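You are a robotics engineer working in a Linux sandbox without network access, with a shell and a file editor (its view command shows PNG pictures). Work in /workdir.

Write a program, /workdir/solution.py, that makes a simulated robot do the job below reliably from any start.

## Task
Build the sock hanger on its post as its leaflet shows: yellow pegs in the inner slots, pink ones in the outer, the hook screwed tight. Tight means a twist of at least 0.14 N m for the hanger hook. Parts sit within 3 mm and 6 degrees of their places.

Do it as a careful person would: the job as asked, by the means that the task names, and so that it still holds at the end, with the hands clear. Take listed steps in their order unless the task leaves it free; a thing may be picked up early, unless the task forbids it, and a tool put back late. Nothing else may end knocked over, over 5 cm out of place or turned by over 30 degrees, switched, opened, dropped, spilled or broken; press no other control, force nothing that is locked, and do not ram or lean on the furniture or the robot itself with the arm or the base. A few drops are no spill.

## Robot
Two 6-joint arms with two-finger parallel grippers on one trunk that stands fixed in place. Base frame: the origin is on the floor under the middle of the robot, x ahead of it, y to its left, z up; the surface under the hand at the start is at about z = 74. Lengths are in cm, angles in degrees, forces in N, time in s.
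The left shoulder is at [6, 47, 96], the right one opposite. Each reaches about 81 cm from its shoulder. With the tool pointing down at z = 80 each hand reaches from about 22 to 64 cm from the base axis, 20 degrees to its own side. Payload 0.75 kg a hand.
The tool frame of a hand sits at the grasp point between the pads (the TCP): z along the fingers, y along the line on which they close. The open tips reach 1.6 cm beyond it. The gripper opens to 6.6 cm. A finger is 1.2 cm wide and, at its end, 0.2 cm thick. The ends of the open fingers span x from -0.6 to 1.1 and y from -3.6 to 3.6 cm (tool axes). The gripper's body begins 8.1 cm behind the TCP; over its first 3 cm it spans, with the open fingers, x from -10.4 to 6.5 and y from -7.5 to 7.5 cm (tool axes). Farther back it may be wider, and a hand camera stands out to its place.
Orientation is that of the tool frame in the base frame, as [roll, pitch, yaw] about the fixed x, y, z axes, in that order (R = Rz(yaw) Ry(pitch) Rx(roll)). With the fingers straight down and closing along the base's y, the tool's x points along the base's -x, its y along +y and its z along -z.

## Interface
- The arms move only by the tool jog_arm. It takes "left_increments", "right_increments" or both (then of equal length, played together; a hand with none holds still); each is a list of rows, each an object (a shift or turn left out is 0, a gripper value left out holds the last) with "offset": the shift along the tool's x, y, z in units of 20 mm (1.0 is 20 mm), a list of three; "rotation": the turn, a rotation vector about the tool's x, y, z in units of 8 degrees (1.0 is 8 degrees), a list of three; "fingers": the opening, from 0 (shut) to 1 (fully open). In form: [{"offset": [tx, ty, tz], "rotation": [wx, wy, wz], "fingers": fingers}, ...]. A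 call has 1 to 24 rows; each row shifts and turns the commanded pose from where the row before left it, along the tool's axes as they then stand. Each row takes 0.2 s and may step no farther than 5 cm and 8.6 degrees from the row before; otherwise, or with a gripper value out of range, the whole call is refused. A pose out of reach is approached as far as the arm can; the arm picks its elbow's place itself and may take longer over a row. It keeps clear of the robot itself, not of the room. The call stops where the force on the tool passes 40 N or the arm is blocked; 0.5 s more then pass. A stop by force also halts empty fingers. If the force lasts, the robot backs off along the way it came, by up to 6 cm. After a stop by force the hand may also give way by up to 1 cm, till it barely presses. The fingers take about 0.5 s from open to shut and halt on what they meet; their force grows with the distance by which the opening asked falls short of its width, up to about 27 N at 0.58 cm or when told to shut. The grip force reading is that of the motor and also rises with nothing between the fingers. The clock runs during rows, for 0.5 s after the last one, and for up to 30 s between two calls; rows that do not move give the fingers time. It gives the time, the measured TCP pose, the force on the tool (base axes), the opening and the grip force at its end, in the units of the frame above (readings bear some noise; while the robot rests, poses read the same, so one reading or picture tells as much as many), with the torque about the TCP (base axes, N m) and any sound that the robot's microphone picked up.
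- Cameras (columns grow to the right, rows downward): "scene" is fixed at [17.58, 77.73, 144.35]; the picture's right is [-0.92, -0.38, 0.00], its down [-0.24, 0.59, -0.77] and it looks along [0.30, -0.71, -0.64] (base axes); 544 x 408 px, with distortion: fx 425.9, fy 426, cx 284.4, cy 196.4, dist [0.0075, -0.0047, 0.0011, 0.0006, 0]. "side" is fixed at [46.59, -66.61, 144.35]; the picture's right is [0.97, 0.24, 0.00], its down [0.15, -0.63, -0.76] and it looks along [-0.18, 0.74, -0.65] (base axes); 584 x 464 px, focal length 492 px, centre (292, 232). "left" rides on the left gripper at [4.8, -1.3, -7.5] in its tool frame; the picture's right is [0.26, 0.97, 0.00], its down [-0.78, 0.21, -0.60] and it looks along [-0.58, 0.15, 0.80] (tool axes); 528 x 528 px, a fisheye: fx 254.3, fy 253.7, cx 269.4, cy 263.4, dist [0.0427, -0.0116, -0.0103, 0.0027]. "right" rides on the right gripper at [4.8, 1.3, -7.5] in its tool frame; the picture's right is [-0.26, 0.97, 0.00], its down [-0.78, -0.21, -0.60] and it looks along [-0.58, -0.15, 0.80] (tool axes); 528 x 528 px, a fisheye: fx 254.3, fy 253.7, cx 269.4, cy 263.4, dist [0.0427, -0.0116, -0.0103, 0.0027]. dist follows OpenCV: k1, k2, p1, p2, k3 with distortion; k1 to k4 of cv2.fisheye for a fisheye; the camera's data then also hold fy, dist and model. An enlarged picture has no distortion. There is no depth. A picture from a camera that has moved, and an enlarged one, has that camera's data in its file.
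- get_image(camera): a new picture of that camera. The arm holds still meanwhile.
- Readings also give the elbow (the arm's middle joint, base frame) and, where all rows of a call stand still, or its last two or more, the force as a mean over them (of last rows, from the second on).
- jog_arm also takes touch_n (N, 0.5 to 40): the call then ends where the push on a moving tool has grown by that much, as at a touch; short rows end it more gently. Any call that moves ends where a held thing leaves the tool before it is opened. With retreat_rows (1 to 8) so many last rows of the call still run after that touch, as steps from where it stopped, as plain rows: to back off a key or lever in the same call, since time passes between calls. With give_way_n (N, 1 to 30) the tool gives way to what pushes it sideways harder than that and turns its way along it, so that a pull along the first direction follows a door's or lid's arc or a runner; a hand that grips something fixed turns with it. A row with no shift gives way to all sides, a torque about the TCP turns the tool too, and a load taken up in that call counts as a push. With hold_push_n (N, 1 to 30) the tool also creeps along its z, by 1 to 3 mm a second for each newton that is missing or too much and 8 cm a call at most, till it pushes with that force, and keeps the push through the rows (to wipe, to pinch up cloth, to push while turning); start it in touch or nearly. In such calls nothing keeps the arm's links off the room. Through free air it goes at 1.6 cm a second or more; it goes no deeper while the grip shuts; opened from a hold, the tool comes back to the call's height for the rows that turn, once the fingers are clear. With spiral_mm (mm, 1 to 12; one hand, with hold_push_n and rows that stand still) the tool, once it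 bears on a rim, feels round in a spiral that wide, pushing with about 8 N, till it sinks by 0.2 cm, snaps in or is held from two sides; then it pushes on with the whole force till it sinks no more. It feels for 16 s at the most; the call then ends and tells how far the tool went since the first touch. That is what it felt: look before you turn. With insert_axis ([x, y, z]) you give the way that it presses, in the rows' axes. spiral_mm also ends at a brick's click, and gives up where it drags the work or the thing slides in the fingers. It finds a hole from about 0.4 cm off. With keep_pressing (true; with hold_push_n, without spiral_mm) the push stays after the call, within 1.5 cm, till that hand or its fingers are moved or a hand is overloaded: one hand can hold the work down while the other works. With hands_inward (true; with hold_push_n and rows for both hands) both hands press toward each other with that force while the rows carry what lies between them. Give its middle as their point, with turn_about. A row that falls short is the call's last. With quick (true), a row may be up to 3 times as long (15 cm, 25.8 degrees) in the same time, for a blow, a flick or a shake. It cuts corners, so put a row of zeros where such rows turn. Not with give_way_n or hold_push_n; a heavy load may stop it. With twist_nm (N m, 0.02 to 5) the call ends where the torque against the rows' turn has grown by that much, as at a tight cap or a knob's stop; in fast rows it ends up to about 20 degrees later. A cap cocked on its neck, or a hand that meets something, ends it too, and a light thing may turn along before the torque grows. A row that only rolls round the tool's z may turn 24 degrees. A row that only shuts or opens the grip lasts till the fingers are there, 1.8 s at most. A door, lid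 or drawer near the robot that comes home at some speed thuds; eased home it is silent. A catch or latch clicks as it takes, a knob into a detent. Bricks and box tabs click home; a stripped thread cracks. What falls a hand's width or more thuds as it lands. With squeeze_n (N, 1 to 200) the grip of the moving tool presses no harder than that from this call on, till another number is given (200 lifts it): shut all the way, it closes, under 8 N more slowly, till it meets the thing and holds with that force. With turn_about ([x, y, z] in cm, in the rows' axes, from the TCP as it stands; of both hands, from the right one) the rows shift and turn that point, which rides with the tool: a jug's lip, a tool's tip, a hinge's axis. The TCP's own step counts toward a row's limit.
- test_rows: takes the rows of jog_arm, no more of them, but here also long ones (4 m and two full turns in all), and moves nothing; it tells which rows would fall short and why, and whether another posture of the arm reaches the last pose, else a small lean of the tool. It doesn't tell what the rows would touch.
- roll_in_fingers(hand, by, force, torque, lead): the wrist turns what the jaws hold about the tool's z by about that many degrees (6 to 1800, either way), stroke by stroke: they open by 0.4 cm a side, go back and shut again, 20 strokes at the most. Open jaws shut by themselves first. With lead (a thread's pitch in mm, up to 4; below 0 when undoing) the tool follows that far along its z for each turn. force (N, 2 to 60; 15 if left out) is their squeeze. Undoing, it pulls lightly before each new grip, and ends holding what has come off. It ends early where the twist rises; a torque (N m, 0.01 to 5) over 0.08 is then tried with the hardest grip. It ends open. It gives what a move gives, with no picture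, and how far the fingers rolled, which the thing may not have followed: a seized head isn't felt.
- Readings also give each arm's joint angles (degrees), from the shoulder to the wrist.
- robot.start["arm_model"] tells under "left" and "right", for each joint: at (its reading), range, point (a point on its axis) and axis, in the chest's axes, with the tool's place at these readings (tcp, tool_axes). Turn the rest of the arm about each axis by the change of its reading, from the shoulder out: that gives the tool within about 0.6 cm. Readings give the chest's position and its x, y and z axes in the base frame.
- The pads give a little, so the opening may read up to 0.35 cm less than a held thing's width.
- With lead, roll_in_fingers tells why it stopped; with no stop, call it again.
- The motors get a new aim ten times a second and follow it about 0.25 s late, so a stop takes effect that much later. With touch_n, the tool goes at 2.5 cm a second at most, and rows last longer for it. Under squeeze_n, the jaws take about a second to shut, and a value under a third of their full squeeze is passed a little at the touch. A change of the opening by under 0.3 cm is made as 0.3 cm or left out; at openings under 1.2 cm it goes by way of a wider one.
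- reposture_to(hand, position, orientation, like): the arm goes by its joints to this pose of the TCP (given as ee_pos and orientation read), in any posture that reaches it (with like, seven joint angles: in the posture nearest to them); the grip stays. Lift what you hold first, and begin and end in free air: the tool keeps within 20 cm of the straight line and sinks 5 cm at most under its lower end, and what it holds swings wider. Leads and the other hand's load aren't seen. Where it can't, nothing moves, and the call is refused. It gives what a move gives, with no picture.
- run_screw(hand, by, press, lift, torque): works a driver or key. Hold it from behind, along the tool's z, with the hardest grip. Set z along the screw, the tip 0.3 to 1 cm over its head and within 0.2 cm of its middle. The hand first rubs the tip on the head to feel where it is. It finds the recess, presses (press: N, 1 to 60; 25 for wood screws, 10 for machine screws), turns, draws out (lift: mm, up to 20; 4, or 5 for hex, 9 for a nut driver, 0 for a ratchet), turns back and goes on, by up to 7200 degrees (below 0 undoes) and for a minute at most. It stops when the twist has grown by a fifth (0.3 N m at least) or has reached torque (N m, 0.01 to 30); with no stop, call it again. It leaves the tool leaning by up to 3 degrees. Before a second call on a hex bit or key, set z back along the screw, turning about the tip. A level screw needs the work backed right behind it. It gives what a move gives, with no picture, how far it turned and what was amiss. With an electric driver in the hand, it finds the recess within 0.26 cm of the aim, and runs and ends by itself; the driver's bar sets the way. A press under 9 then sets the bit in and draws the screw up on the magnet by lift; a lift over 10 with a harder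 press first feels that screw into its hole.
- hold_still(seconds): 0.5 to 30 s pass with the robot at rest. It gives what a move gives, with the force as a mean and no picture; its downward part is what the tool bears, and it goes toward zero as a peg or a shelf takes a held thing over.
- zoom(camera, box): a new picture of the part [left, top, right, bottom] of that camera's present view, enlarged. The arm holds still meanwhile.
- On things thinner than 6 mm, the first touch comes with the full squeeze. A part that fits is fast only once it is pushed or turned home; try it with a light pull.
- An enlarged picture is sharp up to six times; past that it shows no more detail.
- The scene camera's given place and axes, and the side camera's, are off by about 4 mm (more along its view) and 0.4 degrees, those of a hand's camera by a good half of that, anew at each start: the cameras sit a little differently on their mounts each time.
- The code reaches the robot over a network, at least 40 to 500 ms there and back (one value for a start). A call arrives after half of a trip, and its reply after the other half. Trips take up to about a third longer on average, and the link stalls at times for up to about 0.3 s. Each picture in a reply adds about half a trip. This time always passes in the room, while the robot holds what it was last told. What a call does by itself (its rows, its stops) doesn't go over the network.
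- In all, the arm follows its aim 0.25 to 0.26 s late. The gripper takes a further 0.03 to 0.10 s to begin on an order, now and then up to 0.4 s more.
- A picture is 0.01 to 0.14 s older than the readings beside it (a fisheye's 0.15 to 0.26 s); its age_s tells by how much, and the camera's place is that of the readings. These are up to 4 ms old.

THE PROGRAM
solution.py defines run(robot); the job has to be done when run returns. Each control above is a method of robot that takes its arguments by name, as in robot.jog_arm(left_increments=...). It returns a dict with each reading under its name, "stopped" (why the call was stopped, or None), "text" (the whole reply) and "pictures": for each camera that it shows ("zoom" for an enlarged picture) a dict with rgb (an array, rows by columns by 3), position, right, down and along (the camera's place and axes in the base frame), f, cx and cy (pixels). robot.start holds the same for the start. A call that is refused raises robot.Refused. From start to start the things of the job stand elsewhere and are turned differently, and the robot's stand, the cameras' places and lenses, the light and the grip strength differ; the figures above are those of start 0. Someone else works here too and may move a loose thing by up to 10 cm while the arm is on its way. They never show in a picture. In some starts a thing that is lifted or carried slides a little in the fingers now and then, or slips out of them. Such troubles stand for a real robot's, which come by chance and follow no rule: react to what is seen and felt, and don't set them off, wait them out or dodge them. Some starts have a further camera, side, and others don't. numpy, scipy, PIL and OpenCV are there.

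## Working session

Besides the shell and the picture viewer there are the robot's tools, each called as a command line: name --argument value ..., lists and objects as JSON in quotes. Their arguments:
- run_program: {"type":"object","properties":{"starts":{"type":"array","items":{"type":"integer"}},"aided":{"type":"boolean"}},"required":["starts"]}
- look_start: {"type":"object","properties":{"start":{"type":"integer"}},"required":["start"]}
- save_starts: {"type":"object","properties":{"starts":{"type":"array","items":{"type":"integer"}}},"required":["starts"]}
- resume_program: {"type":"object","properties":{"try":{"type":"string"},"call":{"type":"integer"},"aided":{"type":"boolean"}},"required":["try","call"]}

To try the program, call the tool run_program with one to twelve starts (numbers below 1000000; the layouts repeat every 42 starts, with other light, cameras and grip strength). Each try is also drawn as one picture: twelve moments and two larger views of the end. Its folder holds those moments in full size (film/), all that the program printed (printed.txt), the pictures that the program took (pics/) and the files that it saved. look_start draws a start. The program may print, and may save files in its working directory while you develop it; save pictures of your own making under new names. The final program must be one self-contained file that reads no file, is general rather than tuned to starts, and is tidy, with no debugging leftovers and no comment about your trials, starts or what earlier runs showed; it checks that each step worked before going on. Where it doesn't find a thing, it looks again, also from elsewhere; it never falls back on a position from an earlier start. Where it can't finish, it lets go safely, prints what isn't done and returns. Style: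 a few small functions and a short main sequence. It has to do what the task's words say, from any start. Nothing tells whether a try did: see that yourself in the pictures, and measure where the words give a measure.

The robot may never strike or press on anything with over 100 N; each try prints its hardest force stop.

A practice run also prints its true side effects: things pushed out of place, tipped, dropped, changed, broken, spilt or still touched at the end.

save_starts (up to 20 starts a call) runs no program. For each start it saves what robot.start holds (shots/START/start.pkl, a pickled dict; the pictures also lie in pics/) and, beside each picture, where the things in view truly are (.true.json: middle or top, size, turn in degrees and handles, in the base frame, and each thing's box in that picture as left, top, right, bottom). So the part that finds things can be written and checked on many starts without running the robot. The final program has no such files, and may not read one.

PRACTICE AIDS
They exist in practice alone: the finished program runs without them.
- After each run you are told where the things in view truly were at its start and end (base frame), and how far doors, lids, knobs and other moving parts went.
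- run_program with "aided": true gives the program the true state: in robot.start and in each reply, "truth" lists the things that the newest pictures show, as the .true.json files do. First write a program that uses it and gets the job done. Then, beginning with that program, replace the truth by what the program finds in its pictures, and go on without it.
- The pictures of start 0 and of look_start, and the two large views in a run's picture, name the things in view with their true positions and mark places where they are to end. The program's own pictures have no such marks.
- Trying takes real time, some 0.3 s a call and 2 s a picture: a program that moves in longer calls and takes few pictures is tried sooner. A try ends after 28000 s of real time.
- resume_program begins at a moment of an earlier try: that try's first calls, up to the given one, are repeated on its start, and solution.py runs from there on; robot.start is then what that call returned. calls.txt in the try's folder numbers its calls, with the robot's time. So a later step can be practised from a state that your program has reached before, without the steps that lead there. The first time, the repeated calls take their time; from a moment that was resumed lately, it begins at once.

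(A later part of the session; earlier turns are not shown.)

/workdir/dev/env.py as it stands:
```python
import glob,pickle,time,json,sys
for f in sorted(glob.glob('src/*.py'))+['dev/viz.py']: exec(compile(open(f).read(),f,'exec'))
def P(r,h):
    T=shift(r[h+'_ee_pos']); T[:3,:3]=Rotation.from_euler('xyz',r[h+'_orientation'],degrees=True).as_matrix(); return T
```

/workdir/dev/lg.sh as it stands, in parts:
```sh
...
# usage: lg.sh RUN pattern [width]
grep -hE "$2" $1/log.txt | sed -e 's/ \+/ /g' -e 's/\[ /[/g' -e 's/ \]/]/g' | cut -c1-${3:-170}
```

run_program --starts '[2,8,5,10,24,26,40,0,17,21]' --aided true

```text
start 2: the program ran to its end; ended at 1524 s after 855 calls; force stops 0; side effects: none; picture: runs/034_start2/film.png
truly, at the start (base frame, cm): hanger arm middle [70.6, 27.5, 75.5], turned 82.0 degrees; hanger arm middle [63.1, -0.3, 75.5], turned -94.0 degrees; hanger arm middle [46.2, 25.3, 76.8], turned -90.0 degrees; hanger arm middle [33.6, 30.4, 75.1], turned -112.0 degrees; yellow peg middle [57.7, -25.0, 79.0], turned -90.0 degrees; yellow peg middle [57.7, -35.0, 79.0], turned -90.0 degrees; yellow peg middle [49.7, -40.0, 79.0], turned -90.0 degrees; yellow peg middle [49.7, -30.0, 79.0], turned -90.0 degrees; pink peg middle [57.7, -30.0, 79.0], turned -90.0 degrees; pink peg middle [57.7, -40.0, 79.0], turned -90.0 degrees; pink peg middle [49.7, -25.0, 79.0], turned -90.0 degrees; pink peg middle [49.7, -35.0, 79.0], turned -90.0 degrees; hanger hook middle [36.6, -30.0, 77.2], turned 157.0 degrees; hanger hub middle [50.2, -4.0, 83.4], turned -45.0 degrees; sock hanger board middle [50.7, -4.0, 77.8], turned -90.0 degrees
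truly, at the end (base frame, cm): hanger arm middle [44.3, -9.7, 84.0], turned -136.0 degrees; hanger arm middle [56.0, -9.7, 84.0], turned -45.0 degrees; hanger arm middle [44.1, 1.6, 84.0], turned 137.0 degrees; hanger arm middle [55.8, 1.9, 84.0], turned 46.0 degrees; yellow peg middle [55.4, 1.6, 83.2], turned 46.0 degrees; yellow peg middle [55.7, -9.4, 83.2], turned -45.0 degrees; yellow peg middle [44.4, 1.4, 83.2], turned -43.0 degrees; yellow peg middle [44.6, -9.4, 83.2], turned 44.0 degrees; pink peg middle [59.3, 5.6, 83.2], turned 46.0 degrees; pink peg middle [40.3, 5.0, 83.2], turned -43.0 degrees; pink peg middle [40.7, -13.2, 83.2], turned -135.0 degrees; pink peg middle [59.5, -13.3, 83.2], turned -45.0 degrees; hanger hook middle [50.1, -4.0, 90.6], turned -177.0 degrees
4144 cpu 462 real 3401

start 8: the program ran to its end; ended at 1661 s after 971 calls; force stops 0; side effects: none; picture: runs/034_start8/film.png
truly, at the start (base frame, cm): hanger arm middle [54.6, 35.4, 75.3], turned -118.0 degrees; hanger arm middle [55.2, 25.3, 76.0], turned -173.0 degrees; hanger arm middle [49.2, 8.3, 75.5], turned -31.0 degrees; hanger arm middle [64.6, 9.7, 75.5], turned 40.0 degrees; yellow peg middle [62.7, -25.0, 79.0], turned -90.0 degrees; yellow peg middle [62.7, -35.0, 79.0], turned -90.0 degrees; yellow peg middle [54.7, -40.0, 79.0], turned -90.0 degrees; yellow peg middle [54.7, -30.0, 79.0], turned -90.0 degrees; pink peg middle [62.7, -30.0, 79.0], turned -90.0 degrees; pink peg middle [62.7, -40.0, 79.0], turned -90.0 degrees; pink peg middle [54.7, -25.0, 79.0], turned -90.0 degrees; pink peg middle [54.7, -35.0, 79.0], turned -90.0 degrees; hanger hook middle [39.6, -28.0, 77.5], turned -97.0 degrees; hanger hub middle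 [55.2, -4.0, 83.4], turned -45.0 degrees; sock hanger board middle [55.7, -4.0, 77.8], turned -90.0 degrees
truly, at the end (base frame, cm): hanger arm middle [59.6, -9.5, 84.0], turned -46.0 degrees; hanger arm middle [48.1, -9.4, 84.0], turned -135.0 degrees; hanger arm middle [59.5, 2.4, 84.0], turned 47.0 degrees; hanger arm middle [48.0, 2.0, 84.0], turned 138.0 degrees; yellow peg middle [59.3, 2.0, 83.2], turned 47.0 degrees; yellow peg middle [48.2, 1.7, 83.2], turned -44.0 degrees; yellow peg middle [48.5, -9.1, 83.2], turned -135.0 degrees; yellow peg middle [59.4, -9.2, 83.2], turned -46.0 degrees; pink peg middle [63.1, -13.1, 83.2], turned -46.0 degrees; pink peg middle [44.3, 5.3, 83.2], turned -42.0 degrees; pink peg middle [62.9, 6.0, 83.2], turned 47.0 degrees; pink peg middle [44.5, -12.9, 83.2], turned -135.0 degrees; hanger hook middle [54.0, -3.6, 90.6], turned -36.0 degrees
4144 cpu 387 real 3741

start 5: the program ran to its end; ended at 1364 s after 649 calls; force stops 0; side effects: none; picture: runs/034_start5/film.png
truly, at the start (base frame, cm): hanger arm middle [59.1, 40.9, 75.1], turned 55.0 degrees; hanger arm middle [42.7, 9.7, 75.5], turned -116.0 degrees; hanger arm middle [41.2, 30.3, 76.8], turned -90.0 degrees; hanger arm middle [51.0, 26.3, 76.0], turned -73.0 degrees; yellow peg middle [52.7, -20.0, 79.0], turned -90.0 degrees; yellow peg middle [52.7, -30.0, 79.0], turned -90.0 degrees; yellow peg middle [44.7, -35.0, 79.0], turned -90.0 degrees; yellow peg middle [44.7, -25.0, 79.0], turned -90.0 degrees; pink peg middle [52.7, -25.0, 79.0], turned -90.0 degrees; pink peg middle [52.7, -35.0, 79.0], turned -90.0 degrees; pink peg middle [44.7, -20.0, 79.0], turned -90.0 degrees; pink peg middle [44.7, -30.0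, 79.0], turned -90.0 degrees; hanger hook middle [32.7, -23.3, 77.5], turned 46.0 degrees; hanger hub middle [45.2, 1.0, 83.4], turned -45.0 degrees; sock hanger board middle [45.7, 1.0, 77.8], turned -90.0 degrees; sock hanger leaflet middle [73.3, 2.4, 87.3], turned -91.0 degrees
truly, at the end (base frame, cm): hanger arm middle [39.6, -5.0, 84.0], turned -133.0 degrees; hanger arm middle [51.0, -4.7, 84.0], turned -45.0 degrees; hanger arm middle [39.2, 6.6, 84.0], turned 137.0 degrees; hanger arm middle [50.7, 7.0, 84.0], turned 47.0 degrees; yellow peg middle [50.7, -4.4, 83.2], turned -45.0 degrees; yellow peg middle [39.4, 6.3, 83.2], turned -43.0 degrees; yellow peg middle [50.7, 16.2, 75.5], turned 99.0 degrees; yellow peg middle [39.8, -4.7, 83.2], turned 47.0 degrees; pink peg middle [52.7, -25.0, 79.0], turned -90.0 degrees; pink peg middle [52.7, -35.0, 79.0], turned -90.0 degrees; pink peg middle [44.7, -20.0, 79.0], turned -90.0 degrees; pink peg middle [44.7, -30.0, 79.0], turned -90.0 degrees; hanger hook middle [45.2, 1.0, 90.6], turned 142.0 degrees
Stopped because no yellow peg can be brought to its place. Not done: yellow peg, pink peg, pink peg, pink peg, pink peg
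4130 cpu 360 real 2828

start 10: the program ran to its end; ended at 1647 s after 852 calls; force stops 0; side effects: none; picture: runs/034_start10/film.png
truly, at the start (base frame, cm): hanger arm middle [69.9, 28.2, 76.0], turned -139.0 degrees; hanger arm middle [55.4, 27.0, 76.6], turned 106.0 degrees; hanger arm middle [43.1, 40.4, 76.0], turned -163.0 degrees; hanger arm middle [48.0, 12.1, 75.5], turned -134.0 degrees; yellow peg middle [62.7, -20.0, 79.0], turned -90.0 degrees; yellow peg middle [62.7, -30.0, 79.0], turned -90.0 degrees; yellow peg middle [54.7, -35.0, 79.0], turned -90.0 degrees; yellow peg middle [54.7, -25.0, 79.0], turned -90.0 degrees; pink peg middle [62.7, -25.0, 79.0], turned -90.0 degrees; pink peg middle [62.7, -35.0, 79.0], turned -90.0 degrees; pink peg middle [54.7, -20.0, 79.0], turned -90.0 degrees; pink peg middle [54.7, -30.0, 79.0], turned -90.0 degrees; hanger hook middle [42.3, -24.0, 77.5], turned -52.0 degrees; hanger hub middle [55.2, 1.0, 83.4], turned -45.0 degrees; sock hanger board middle [55.7, 1.0, 77.8], turned -90.0 degrees; new impeller middle [63.9, -77.0, 75.2], turned -90.0 degrees
truly, at the end (base frame, cm): hanger arm middle [49.3, -4.8, 84.0], turned -138.0 degrees; hanger arm middle [49.4, 6.4, 84.0], turned 137.0 degrees; hanger arm middle [61.3, 6.3, 84.0], turned 43.0 degrees; hanger arm middle [60.8, -5.3, 84.0], turned -48.0 degrees; yellow peg middle [49.7, 6.1, 83.2], turned -43.0 degrees; yellow peg middle [60.6, -5.1, 83.2], turned -48.0 degrees; yellow peg middle [49.6, -4.6, 83.2], turned 43.0 degrees; yellow peg middle [61.1, 6.0, 83.2], turned 43.0 degrees; pink peg middle [45.7, 9.8, 83.2], turned -40.0 degrees; pink peg middle [64.9, 9.7, 83.2], turned 43.0 degrees; pink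 peg middle [64.1, -9.1, 83.2], turned -48.0 degrees; pink peg middle [45.6, -8.1, 83.2], turned -138.0 degrees; hanger hook middle [55.3, 0.7, 90.6], turned 143.0 degrees
4144 cpu 382 real 3626

start 24: the program ran to its end; ended at 1949 s after 838 calls; force stops 0; side effects: none; picture: runs/034_start24/film.png
truly, at the start (base frame, cm): hanger arm middle [66.6, 41.8, 75.5], turned 76.0 degrees; hanger arm middle [45.1, 21.1, 75.5], turned -2.0 degrees; hanger arm middle [37.1, 32.4, 75.5], turned 81.0 degrees; hanger arm middle [35.5, 16.8, 75.5], turned -88.0 degrees; yellow peg middle [52.7, -15.0, 79.0], turned -90.0 degrees; yellow peg middle [52.7, -25.0, 79.0], turned -90.0 degrees; yellow peg middle [44.7, -30.0, 79.0], turned -90.0 degrees; yellow peg middle [44.7, -20.0, 79.0], turned -90.0 degrees; pink peg middle [52.7, -20.0, 79.0], turned -90.0 degrees; pink peg middle [52.7, -30.0, 79.0], turned -90.0 degrees; pink peg middle [44.7, -15.0, 79.0], turned -90.0 degrees; pink peg middle [44.7, -25.0, 79.0], turned -90.0 degrees; hanger hook middle [30.3, -17.1, 77.5], turned -85.0 degrees; hanger hub middle [45.2, 6.0, 83.4], turned -45.0 degrees; sock hanger board middle [45.7, 6.0, 77.8], turned -90.0 degrees
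truly, at the end (base frame, cm): hanger arm middle [39.1, 0.7, 84.0], turned -133.0 degrees; hanger arm middle [50.2, 12.6, 84.0], turned 48.0 degrees; hanger arm middle [38.7, 12.1, 84.0], turned 138.0 degrees; hanger arm middle [50.4, 0.8, 84.0], turned -46.0 degrees; yellow peg middle [39.0, 12.0, 83.2], turned -42.0 degrees; yellow peg middle [50.1, 1.1, 83.2], turned -46.0 degrees; yellow peg middle [39.4, 0.9, 83.2], turned -136.0 degrees; yellow peg middle [49.9, 12.3, 83.2], turned 47.0 degrees; pink peg middle [53.8, -2.8, 83.2], turned -46.0 degrees; pink peg middle [53.6, 16.3, 83.2], turned -132.0 degrees; pink peg middle [34.8, 15.5, 83.2], turned 138.0 degrees; pink peg middle [35.6, -3.0, 83.2], turned -131.0 degrees; hanger hook middle [44.7, 6.6, 90.6], turned 162.0 degrees; hanger hub middle [44.7, 6.6, 83.4], turned -44.0 degrees
4144 cpu 622 real 4339

start 26: the program ran to its end; ended at 1639 s after 869 calls; force stops 0; side effects: none; picture: runs/034_start26/film.png
truly, at the start (base frame, cm): hanger arm middle [59.0, 25.5, 75.0], turned -173.0 degrees; hanger arm middle [41.7, 24.5, 76.8], turned -79.0 degrees; hanger arm middle [54.0, 3.9, 75.5], turned -110.0 degrees; hanger arm middle [31.0, 28.4, 76.0], turned 45.0 degrees; yellow peg middle [52.7, -25.0, 79.0], turned -90.0 degrees; yellow peg middle [52.7, -35.0, 79.0], turned -90.0 degrees; yellow peg middle [44.7, -40.0, 79.0], turned -90.0 degrees; yellow peg middle [44.7, -30.0, 79.0], turned -90.0 degrees; pink peg middle [52.7, -30.0, 79.0], turned -90.0 degrees; pink peg middle [52.7, -40.0, 79.0], turned -90.0 degrees; pink peg middle [44.7, -25.0, 79.0], turned -90.0 degrees; pink peg middle [44.7, -35.0, 79.0], turned -90.0 degrees; hanger hook middle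 [28.1, -28.1, 76.9], turned 118.0 degrees; hanger hub middle [45.2, -4.0, 83.4], turned -45.0 degrees; sock hanger board middle [45.7, -4.0, 77.8], turned -90.0 degrees
truly, at the end (base frame, cm): hanger arm middle [50.7, 1.8, 84.0], turned 44.0 degrees; hanger arm middle [38.7, 1.4, 84.0], turned 139.0 degrees; hanger arm middle [50.7, -9.7, 84.0], turned -45.0 degrees; hanger arm middle [39.2, -9.9, 84.0], turned -133.0 degrees; yellow peg middle [50.3, 1.5, 83.2], turned 44.0 degrees; yellow peg middle [39.0, 1.1, 83.2], turned -40.0 degrees; yellow peg middle [50.5, -9.5, 83.2], turned -47.0 degrees; yellow peg middle [39.6, -9.7, 83.2], turned -133.0 degrees; pink peg middle [35.9, -13.6, 83.2], turned 47.0 degrees; pink peg middle [54.3, -13.2, 83.2], turned -45.0 degrees; pink peg middle [34.9, 4.7, 83.2], turned -41.0 degrees; pink peg middle [54.2, 5.3, 83.2], turned 44.0 degrees; hanger hook middle [44.9, -4.0, 90.6], turned -36.0 degrees
4144 cpu 482 real 3482

start 40: the program ran to its end; ended at 1802 s after 886 calls; force stops 0; side effects: none; picture: runs/034_start40/film.png
truly, at the start (base frame, cm): hanger arm middle [60.3, -4.3, 75.5], turned -82.0 degrees; hanger arm middle [39.5, 9.3, 75.5], turned -36.0 degrees; hanger arm middle [43.9, 28.3, 76.0], turned -90.0 degrees; hanger arm middle [59.4, 37.7, 75.9], turned 28.0 degrees; yellow peg middle [57.7, -25.0, 79.0], turned -90.0 degrees; yellow peg middle [57.7, -35.0, 79.0], turned -90.0 degrees; yellow peg middle [49.7, -40.0, 79.0], turned -90.0 degrees; yellow peg middle [49.7, -30.0, 79.0], turned -90.0 degrees; pink peg middle [57.7, -30.0, 79.0], turned -90.0 degrees; pink peg middle [57.7, -40.0, 79.0], turned -90.0 degrees; pink peg middle [49.7, -25.0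, 79.0], turned -90.0 degrees; pink peg middle [49.7, -35.0, 79.0], turned -90.0 degrees; hanger hook middle [35.8, -32.4, 77.2], turned 154.0 degrees; hanger hub middle [50.2, -4.0, 83.4], turned -45.0 degrees; sock hanger board middle [50.7, -4.0, 77.8], turned -90.0 degrees
truly, at the end (base frame, cm): hanger arm middle [43.7, -9.7, 84.0], turned -137.0 degrees; hanger arm middle [55.6, 1.5, 84.0], turned 43.0 degrees; hanger arm middle [43.8, 1.5, 84.0], turned 137.0 degrees; hanger arm middle [55.2, -10.1, 84.0], turned -48.0 degrees; yellow peg middle [55.4, 1.2, 83.2], turned 42.0 degrees; yellow peg middle [54.9, -9.8, 83.2], turned -46.0 degrees; yellow peg middle [44.0, -9.4, 83.2], turned 42.0 degrees; yellow peg middle [43.9, 1.3, 83.2], turned -43.0 degrees; pink peg middle [40.0, -13.1, 83.2], turned -137.0 degrees; pink peg middle [59.3, 4.9, 83.2], turned -137.0 degrees; pink peg middle [40.1, 5.0, 83.2], turned -43.0 degrees; pink peg middle [58.6, -13.8, 83.2], turned -48.0 degrees; hanger hook middle [49.7, -4.1, 90.6], turned -37.0 degrees
4144 cpu 572 real 4089

start 0: the program ran to its end; ended at 1034 s after 632 calls; force stops 0; side effects: none; picture: runs/034_start0/film.png
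truly, at the start (base frame, cm): hanger arm middle [53.8, 14.0, 75.5], turned -101.0 degrees; hanger arm middle [42.1, 14.5, 75.5], turned 168.0 degrees; hanger arm middle [47.4, 27.7, 75.8], turned 146.0 degrees; hanger arm middle [29.2, 35.4, 76.8], turned -90.0 degrees; yellow peg middle [47.7, -15.0, 79.0], turned -90.0 degrees; yellow peg middle [47.7, -25.0, 79.0], turned -90.0 degrees; yellow peg middle [39.7, -30.0, 79.0], turned -90.0 degrees; yellow peg middle [39.7, -20.0, 79.0], turned -90.0 degrees; pink peg middle [47.7, -20.0, 79.0], turned -90.0 degrees; pink peg middle [47.7, -30.0, 79.0], turned -90.0 degrees; pink peg middle [39.7, -15.0, 79.0], turned -90.0 degrees; pink peg middle [39.7, -25.0, 79.0], turned -90.0 degrees; hanger hook middle [30.7, -19.0, 80.0], turned -90.0 degrees; hanger hub middle [40.2, 6.0, 83.4], turned -45.0 degrees; sock hanger board middle [40.7, 6.0, 77.8], turned -90.0 degrees
truly, at the end (base frame, cm): hanger arm middle [53.7, 13.8, 75.5], turned -101.0 degrees; hanger arm middle [46.0, -0.1, 83.4], turned -45.0 degrees; hanger arm middle [46.0, 11.4, 83.8], turned 45.0 degrees; hanger arm middle [34.4, -0.1, 83.8], turned -135.0 degrees; yellow peg middle [47.6, -15.2, 79.0], turned -90.0 degrees; yellow peg middle [47.6, -25.2, 79.0], turned -90.0 degrees; yellow peg middle [39.6, -30.2, 79.0], turned -90.0 degrees; yellow peg middle [39.6, -20.2, 79.0], turned -90.0 degrees; pink peg middle [47.6, -20.2, 79.0], turned -90.0 degrees; pink peg middle [47.6, -30.2, 79.0], turned -90.0 degrees; pink peg middle [39.6, -15.2, 79.0], turned -90.0 degrees; pink peg middle [39.6, -25.2, 79.0], turned -90.0 degrees; hanger hook middle [30.6, -19.2, 80.0], turned -90.0 degrees; hanger hub middle [40.2, 5.7, 83.4],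 turned -45.0 degrees
Stopped because no arm can be brought to its place. Not done: arm, hook, yellow peg, yellow peg, yellow peg, yellow peg, pink peg, pink peg, pink peg, pink peg
3000 cpu 306 real 1991

start 17: the program ran to its end; ended at 1178 s after 651 calls; force stops 0; side effects: none; picture: runs/034_start17/film.png
truly, at the start (base frame, cm): hanger arm middle [56.5, 16.2, 76.4], turned 88.0 degrees; hanger arm middle [45.4, -2.3, 75.5], turned -154.0 degrees; hanger arm middle [46.0, 21.8, 76.8], turned 116.0 degrees; hanger arm middle [43.4, 7.9, 75.5], turned 6.0 degrees; yellow peg middle [57.7, -30.0, 79.0], turned -90.0 degrees; yellow peg middle [57.7, -40.0, 79.0], turned -90.0 degrees; yellow peg middle [49.7, -45.0, 79.0], turned -90.0 degrees; yellow peg middle [49.7, -35.0, 79.0], turned -90.0 degrees; pink peg middle [57.7, -35.0, 79.0], turned -90.0 degrees; pink peg middle [57.7, -45.0, 79.0], turned -90.0 degrees; pink peg middle [49.7, -30.0, 79.0], turned -90.0 degrees; pink peg middle [49.7, -40.0, 79.0], turned -90.0 degrees; hanger hook middle [33.4, -32.9, 76.9], turned 129.0 degrees; hanger hub middle [50.2, -9.0, 83.4], turned -45.0 degrees; sock hanger board middle [50.7, -9.0, 77.8], turned -90.0 degrees
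truly, at the end (base frame, cm): hanger arm middle [44.2, -14.7, 84.0], turned -136.0 degrees; hanger arm middle [56.2, -3.7, 84.0], turned 40.0 degrees; hanger arm middle [44.2, -3.3, 84.0], turned 136.0 degrees; hanger arm middle [55.6, -15.0, 84.0], turned -47.0 degrees; yellow peg middle [55.9, -3.9, 83.2], turned 40.0 degrees; yellow peg middle [55.4, -14.7, 83.2], turned -47.0 degrees; yellow peg middle [44.4, -14.4, 83.2], turned -137.0 degrees; yellow peg middle [44.5, -3.6, 83.2], turned -44.0 degrees; pink peg middle [57.5, -35.0, 79.0], turned -90.0 degrees; pink peg middle [57.4, -45.0, 79.0], turned -90.0 degrees; pink peg middle [49.5, -30.0, 79.0], turned -90.0 degrees; pink peg middle [49.5, -40.0, 79.0], turned -90.0 degrees; hanger hook middle [50.0, -9.0, 90.6], turned -40.0 degrees; hanger hub middle [50.0, -9.0, 83.4], turned -46.0 degrees; sock hanger board middle [50.6, -9.0, 77.8], turned -90.0 degrees; sock hanger leaflet middle [79.3, -13.6, 87.3], turned -92.0 degrees
Stopped because the left hand finds no free way. Not done: yellow peg, pink peg, pink peg, pink peg, pink peg
4130 cpu 373 real 2680

start 21: the program ran to its end; ended at 1369 s after 662 calls; force stops 0; side effects: none; picture: runs/034_start21/film.png
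truly, at the start (base frame, cm): hanger arm middle [65.2, 28.1, 76.4], turned -82.0 degrees; hanger arm middle [58.4, 10.9, 75.5], turned 11.0 degrees; hanger arm middle [41.3, 7.3, 75.5], turned -163.0 degrees; hanger arm middle [30.1, 29.2, 75.5], turned 98.0 degrees; yellow peg middle [57.7, -25.0, 79.0], turned -90.0 degrees; yellow peg middle [57.7, -35.0, 79.0], turned -90.0 degrees; yellow peg middle [49.7, -40.0, 79.0], turned -90.0 degrees; yellow peg middle [49.7, -30.0, 79.0], turned -90.0 degrees; pink peg middle [57.7, -30.0, 79.0], turned -90.0 degrees; pink peg middle [57.7, -40.0, 79.0], turned -90.0 degrees; pink peg middle [49.7, -25.0, 79.0], turned -90.0 degrees; pink peg middle [49.7, -35.0, 79.0], turned -90.0 degrees; hanger hook middle [36.9, -31.0, 77.5], turned -152.0 degrees; hanger hub middle [50.2, -4.0, 83.4], turned -45.0 degrees; sock hanger board middle [50.7, -4.0, 77.8], turned -90.0 degrees
truly, at the end (base frame, cm): hanger arm middle [56.0, 2.1, 83.4], turned 45.0 degrees; hanger arm middle [55.9, -9.5, 83.8], turned -45.0 degrees; hanger arm middle [44.4, 2.1, 83.8], turned 135.0 degrees; hanger arm middle [30.1, 29.2, 75.5], turned 98.0 degrees; yellow peg middle [57.6, -24.8, 79.0], turned -90.0 degrees; yellow peg middle [57.6, -34.8, 79.0], turned -90.0 degrees; yellow peg middle [49.6, -39.8, 79.0], turned -90.0 degrees; yellow peg middle [49.6, -29.8, 79.0], turned -90.0 degrees; pink peg middle [57.6, -29.8, 79.0], turned -90.0 degrees; pink peg middle [57.6, -39.8, 79.0], turned -90.0 degrees; pink peg middle [49.6, -24.8, 79.0], turned -90.0 degrees; pink peg middle [49.6, -34.8, 79.0], turned -90.0 degrees; hanger hook middle [38.7, -33.3, 80.0], turned -170.0 degrees
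Stopped because no arm can be brought to its place. Not done: arm, hook, yellow peg, yellow peg, yellow peg, yellow peg, pink peg, pink peg, pink peg, pink peg
3000 cpu 388 real 2423
```

```bash
cd /workdir && cp -r src old/src_034 && python dev/st.py 'runs/034*'; sed -n '30,33p;150,153p;300,303p' /tmp/load.txt
```

```text
034_start0 'ARM' A+ A>+ A+[429 choose:no arm can be brought to its place] t=1030
034_start2 'ARM' Hv A>>+ A+ A>+ A>+ H+sssssssT Y+ Y+ Y+ Y>+ P+ P+ P+ P>+ t=1515
034_start5  Hv A+ A>+ A+ A>>>+ H+(0.4)ssssssT Y+ Y+ Y+ Y>v[1258 choose:no yellow peg can be brought to it][1275 pick_up:there is no room to take yellow pe] Y[1310 hand_over:left hand was stopped: stopped in ][1331 pick_up:there is no room to take yellow pe][1331 choose:no yellow peg can be brought to it] t=1357
034_start8 'ARM' Hv A>+ A>>+ A>+ A>>---[811 insert:arm doesn't go in]-+ H+(0.4)sssssssT Y+ Y+ Y+ Y>+ P+ P+ P+ P>+ t=1652
034_start10  Hv A+ A+ A>-+ A>+ H+(0.4)sssssssT Y+ Y+ Y+ Y>+ P+ P+ P+ P>+ t=1639
034_start17  Hv A>>+ A+[489 pick_up:left hand meets something] A>+ A+ H+(0.4)sssssssT Y+ Y+ Y+ Y>+[1118 insert:left hand can't go straight there][1121 pick_up:left hand finds no free way][1131 pick_up:left hand finds no free way][1141 pick_up:left hand finds no free way][1150 pick_up:left hand finds no free way][1159 pick_up:left hand finds no free way][1168 pick_up:left hand finds no free way][1177 pick_up:left hand finds no free way] t=1177
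034_start21 F'ARM' Hv A+ A+ A>+[665 choose:no arm can be brought to its place] t=1361
034_start24 'ARM' Hv A---[668 insert:arm doesn't go in]+ A+ A+ A>+ H+ss[1074 stroke:hook isn't to be seen on hub][1074 screw:hook isn't to be seen on hub]ssssT Y+ Y+ Y+ Y>+ P+ P+(-0.4) P>+ P>+ t=1938
034_start26 'ARM' Hv A>>+ A+ A>+ A>+ H+(0.4)sssssssT Y+ Y+ Y+ Y>+ P+ P+ P+ P>>>+ t=1634
034_start40  Hv A>+ A[449 hand_over:arm isn't where it was]v A+ A>>+ A>>+ H+(0.4)sssssssT Y+ Y+ Y+ Y>+ P+ P+ P+ P>+ t=1793
Mem:            3984        1302        2468          13         444        2682
18:52:15
9.09 5.00 2.90 14/178 7898
Mem:            3984        1352        2410          13         451        2631
Mem:            3984        1680        1965          13         576        2304
19:12:17
1.86 2.85 3.82 2/178 8106
Mem:            3984        1718        1943          13         560        2266
Mem:            3984        1393        2302          13         531        2591
19:37:19
1.25 1.28 1.83 3/158 8402
Mem:            3984        1391        2336          13         499        2593
```

```bash
cd /workdir && cat dev/show.py; for s in 0 21 2 8 24 26; do echo == $s; grep -E 'IDENT [0-9]+ ARM' runs/034_start$s/log.txt | sed -e 's/ \+/ /g' -e 's/array//' -e 's/cpu.*//' -e 's/\[ /[/g' | cut -c1-120 | head -14; done
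```

```text
exec(open('dev/env.py').read())
def load(d):
    v=View({**d['pic'],'rgb':cv2.imdecode(d['jpg'],1)}); v.pose=d['pose']; return v
if __name__=='__main__':
    D=pickle.load(open(sys.argv[1]+'/views.pkl','rb')); ids=eval(sys.argv[2]) if len(sys.argv)>2 else range(len(D))
    ims=[]
    for i in ids:
        v=load(D[i]); im=draw(v,[(eval(s),p) for s,p,*_ in D[i]['fits']]); label(im,'%d %s t%.0f '%(i,D[i]['hand'],D[i]['t'])+' '.join('%.2f/%.2f'%f[2:4] for f in D[i]['fits'])); ims.append(im)
    cols=int(sys.argv[3]) if len(sys.argv)>3 else 6
    sheet(ims,cols,size=min(528,1920//cols))
== 0
 68.1 IDENT 15 ARM m 0.81 s 1.00 [28.63 35.36 76.78] tilt 1 OK true (([-0.57, -0.04, -0.02]), 0) 
 68.1 IDENT 16 ARM m 0.83 s 0.40 [41.72 14.45 75.3 ] tilt 8 NONE true (([-0.38, -0.05, -0.2 ]), 9) 
 68.1 IDENT 17 ARM m 0.80 s 0.31 [46.94 27.88 75.61] tilt 72 NONE true (([-0.46, 0.18, -0.19]), 72) 
 68.1 IDENT 18 ARM m 0.44 s 1.00 [19.43 20.93 77. ] tilt 10 NONE true (([-9.77, -14.47, 0.2 ]), 0) 
 85.1 IDENT 20 ARM m 0.45 s 0.88 [59.41 -10.65 80.67] tilt 27 NONE true (([5.61, -24.65, 5.17]), 9) 
 118.1 IDENT 29 ARM m 0.83 s 1.00 [41.74 14.55 75.49] tilt 10 OK true (([-0.36, 0.05, -0.01]), 9) 
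 118.1 IDENT 30 ARM m 0.78 s 0.93 [46.86 27.79 75.67] tilt 72 OK true (([-0.54, 0.09, -0.13]), 72) 
 143.1 IDENT 33 ARM m 0.82 s 0.28 [53.2 13.84 77.52] tilt 171 NONE true (([-0.6 , -0.16, 2.02]), 9) 
 143.1 IDENT 34 ARM m 0.43 s 0.86 [21.34 13.66 79.43] tilt 171 NONE true (([-20.76, -0.84, 3.93]), 9) 
 143.1 IDENT 35 ARM m 0.20 s 0.34 [56.2 6.61 78.26] tilt 92 NONE true (([2.4 , -7.39, 2.76]), 9) 
 166.7 IDENT 39 ARM m 0.46 s 0.91 [19.71 55.83 77.47] tilt 90 NONE true (([-9.49, 20.43, 0.67]), 0) 
 191.3 IDENT 43 ARM m 0.17 s 0.66 [56.97 2.05 81.92] tilt 22 NONE true (([3.17, -11.95, 6.42]), 9) 
 435.8 IDENT 107 ARM m 0.40 s 0.89 [56.7 21.34 80.39] tilt 170 NONE true (([3. , 7.54, 4.89]), 9) 
 435.8 IDENT 108 ARM m 0.42 s 0.95 [58.87 24.23 78.06] tilt 166 NONE true (([5.17, 10.43, 2.56]), 9) 
== 21
 88.6 IDENT 15 ARM m 0.77 s 1.00 [40.84 7.37 75.36] tilt 9 OK true (([-0.46, 0.07, -0.14]), 9) 
 88.6 IDENT 16 ARM m 0.48 s 0.64 [70.12 17.9 81.24] tilt 168 NONE true (([4.92, -10.2 , 4.84]), 180) 
 88.6 IDENT 17 ARM m 0.82 s 0.35 [65.22 28.82 75.45] tilt 179 NONE true (([0.02, 0.72, -0.95]), 180) 
 88.6 IDENT 18 ARM m 0.20 s 1.00 [30.51 24.84 75.67] tilt 10 NONE true (([0.41, -4.36, 0.17]), 180) 
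 137.8 IDENT 27 ARM m 0.74 s 1.00 [29.49 29.45 75.44] tilt 179 NONE true (([-0.61, 0.25, -0.06]), 180) 
 145.8 IDENT 29 ARM m 0.79 s 0.66 [57.98 11.09 75.38] tilt 9 NONE true (([-0.42, 0.19, -0.12]), 9) 
 145.8 IDENT 30 ARM m 0.82 s 0.81 [64.72 28.45 76.33] tilt 179 OK true (([-0.48, 0.35, -0.07]), 180) 
 157.8 IDENT 32 ARM m 0.82 s 0.79 [58.06 11.21 75.34] tilt 9 OK true (([-0.34, 0.31, -0.16]), 9) 
 157.8 IDENT 33 ARM m 0.80 s 0.13 [66.89 16.52 83.93] tilt 11 NONE true (([8.49, 5.62, 8.43]), 9) 
 172.0 IDENT 35 ARM m 0.70 s 1.00 [29.5 29.39 75.55] tilt 178 NONE true (([-0.6 , 0.19, 0.05]), 180) 
 180.7 IDENT 37 ARM m 0.74 s 0.74 [29.68 29.22 74.03] tilt 3 NONE true (([-0.42, 0.02, -1.47]), 180) 
 180.7 IDENT 38 ARM m 0.73 s 1.00 [29.67 29.49 75.63] tilt 178 NONE true (([-0.43, 0.29, 0.13]), 180) 
 180.7 IDENT 39 ARM m 0.41 s 1.00 [34.82 29.16 78.18] tilt 169 NONE true (([4.72, -0.04, 2.68]), 180) 
 202.7 IDENT 42 ARM m 0.59 s 0.39 [70.18 -18.11 74.25] tilt 61 NONE true (([11.78, -29.01, -1.25]), 9) 
== 2
 83.6 IDENT 15 ARM m 0.81 s 1.00 [33.75 30.23 75.39] tilt 14 OK true (([0.15, -0.17, 0.29]), 13) 
 83.6 IDENT 16 ARM m 0.83 s 0.94 [46.1 25.14 76.95] tilt 5 OK true (([-0.1 , -0.16, 0.15]), 0) 
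 129.7 IDENT 24 ARM m 0.53 s 0.72 [40.88 36.39 74.66] tilt 67 NONE true (([7.28, 5.99, -0.44]), 13) 
 135.4 IDENT 26 ARM m 0.60 s 0.22 [68.15 21.48 75.44] tilt 92 NONE true (([-2.45, -6.02, -0.06]), 180) 
 139.9 IDENT 28 ARM m 0.33 s 0.65 [41.02 35.83 76.3 ] tilt 79 NONE true (([7.42, 5.43, 1.2 ]), 13) 
 150.0 IDENT 31 ARM m 0.80 s 1.00 [70.89 27.46 75.3 ] tilt 178 OK true (([0.29, -0.04, -0.2 ]), 180) 
 150.0 IDENT 32 ARM m 0.86 s 0.14 [63.39 -0.61 75.2 ] tilt 11 NONE true (([0.29, -0.31, -0.3 ]), 9) 
 167.5 IDENT 35 ARM m 0.60 s 0.31 [71.98 -21.49 79.63] tilt 6 NONE true (([8.88, -21.19, 4.13]), 9) 
 167.5 IDENT 36 ARM m 0.29 s 0.35 [64.86 -10.63 79.03] tilt 19 NONE true (([1.76, -10.33, 3.53]), 9) 
 199.3 IDENT 41 ARM m 0.55 s 0.20 [62.57 -2.16 78.4 ] tilt 93 NONE true (([-0.53, -1.86, 2.9 ]), 9) 
 199.3 IDENT 42 ARM m 0.71 s 0.74 [33.68 -32.16 83.68] tilt 71 NONE true (([-29.42, -31.86, 8.18]), 9) 
 199.3 IDENT 43 ARM m 0.36 s 0.89 [39.41 -24.9 76.87] tilt 86 NONE true (([-23.69, -24.6 , 1.37]), 9) 
 302.0 IDENT 55 ARM m 0.58 s 0.96 [29.4 -36.06 76.3 ] tilt 15 NONE true (([-33.7 , -35.76, 0.8 ]), 9) 
 311.2 IDENT 58 ARM m 0.56 s 1.00 [30.29 -31.1 80.02] tilt 15 NONE true (([-32.81, -30.8 , 4.52]), 9) 
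== 8
 91.7 IDENT 15 ARM m 0.79 s 0.95 [49.08 8.02 75.29] tilt 9 OK true (([-0.12, -0.28, -0.21]), 9) 
 91.7 IDENT 16 ARM m 0.74 s 1.00 [54.7 35.37 75.28] tilt 45 OK true (([0.1 , -0.03, -0.02]), 45) 
 91.7 IDENT 17 ARM m 0.82 s 0.88 [55.23 25.15 75.84] tilt 90 OK true (([0.03, -0.15, -0.16]), 90) 
 136.8 IDENT 25 ARM m 0.83 s 0.72 [64.58 9.38 75.44] tilt 9 NONE true (([-0.02, -0.32, -0.06]), 9) 
 149.2 IDENT 28 ARM m 0.80 s 0.55 [64.57 9.59 75.31] tilt 8 NONE true (([-0.03, -0.11, -0.19]), 9) 
 321.6 IDENT 54 ARM m 0.81 s 0.71 [64.78 9.4 75.4 ] tilt 9 NONE true (([0.18, -0.3 , -0.1 ]), 9) 
 331.0 IDENT 56 ARM m 0.81 s 0.81 [64.48 9.57 75.36] tilt 8 OK true (([-0.12, -0.13, -0.14]), 9) 
== 24
 79.0 IDENT 15 ARM m 0.81 s 0.96 [36.83 32.83 75.29] tilt 15 OK true (([-0.27, 0.43, -0.21]), 9) 
 79.0 IDENT 16 ARM m 0.79 s 1.00 [35.55 17.15 75.33] tilt 9 OK true (([0.05, 0.35, -0.17]), 9) 
 79.0 IDENT 17 ARM m 0.81 s 0.82 [45.18 21.5 75.2 ] tilt 8 OK true (([0.08, 0.4 , -0.3 ]), 9) 
 102.7 IDENT 19 ARM m 0.42 s 0.51 [64.91 -12.4 74.62] tilt 6 NONE true (([19.81, -33.5 , -0.88]), 9) 
 195.3 IDENT 37 ARM m 0.39 s 0.84 [62.75 -14.47 79.38] tilt 176 NONE true (([17.65, -35.57, 3.88]), 9) 
 334.6 IDENT 55 ARM m 0.40 s 0.85 [63.31 -14.35 76.77] tilt 6 NONE true (([18.21, -35.45, 1.27]), 9) 
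 354.7 IDENT 58 ARM m 0.80 s 1.00 [66.8 42.71 74.56] tilt 179 OK true (([0.2 , 0.91, -0.94]), 180) 
== 26
 70.6 IDENT 15 ARM m 0.82 s 0.92 [41.67 24.78 76.95] tilt 2 OK true (([-0.03, 0.28, 0.15]), 0) 
 70.6 IDENT 16 ARM m 0.72 s 1.00 [30.92 28.78 75.96] tilt 89 OK true (([-0.08, 0.38, -0.04]), 90) 
 114.5 IDENT 25 ARM m 0.43 s 0.63 [58.58 14.14 83.44] tilt 26 NONE true (([4.58, 10.24, 7.94]), 9) 
 120.7 IDENT 27 ARM m 0.85 s 0.55 [58.84 25.82 76.9 ] tilt 172 NONE true (([-0.16, 0.32, 1.9 ]), 5) 
 120.7 IDENT 28 ARM m 0.79 s 0.13 [54.35 2. 74.97] tilt 175 NONE true (([0.35, -1.9 , -0.53]), 9) 
 143.6 IDENT 32 ARM m 0.83 s 0.59 [58.97 25.87 75.05] tilt 8 NONE true (([-0.03, 0.37, 0.05]), 5) 
 157.0 IDENT 34 ARM m 0.81 s 0.94 [54.03 3.99 75.53] tilt 9 OK true (([0.03, 0.09, 0.03]), 9) 
 329.1 IDENT 58 ARM m 0.82 s 1.00 [59.34 25.95 74.81] tilt 6 OK true (([0.34, 0.45, -0.19]), 5) 
```

```bash
cd /workdir && python dev/show.py runs/034_start0 "[14,16,28,31,32,33,36,37,106,107,109,110]" 6 && cp a.png b.png && python dev/show.py runs/034_start21 "[26,27,28,29,31,32]" 6 && python -c "
import cv2,numpy as np
cv2.imwrite('a.png',np.vstack([cv2.imread('b.png'),cv2.imread('a.png')]))"
```

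```text
(no output)
```

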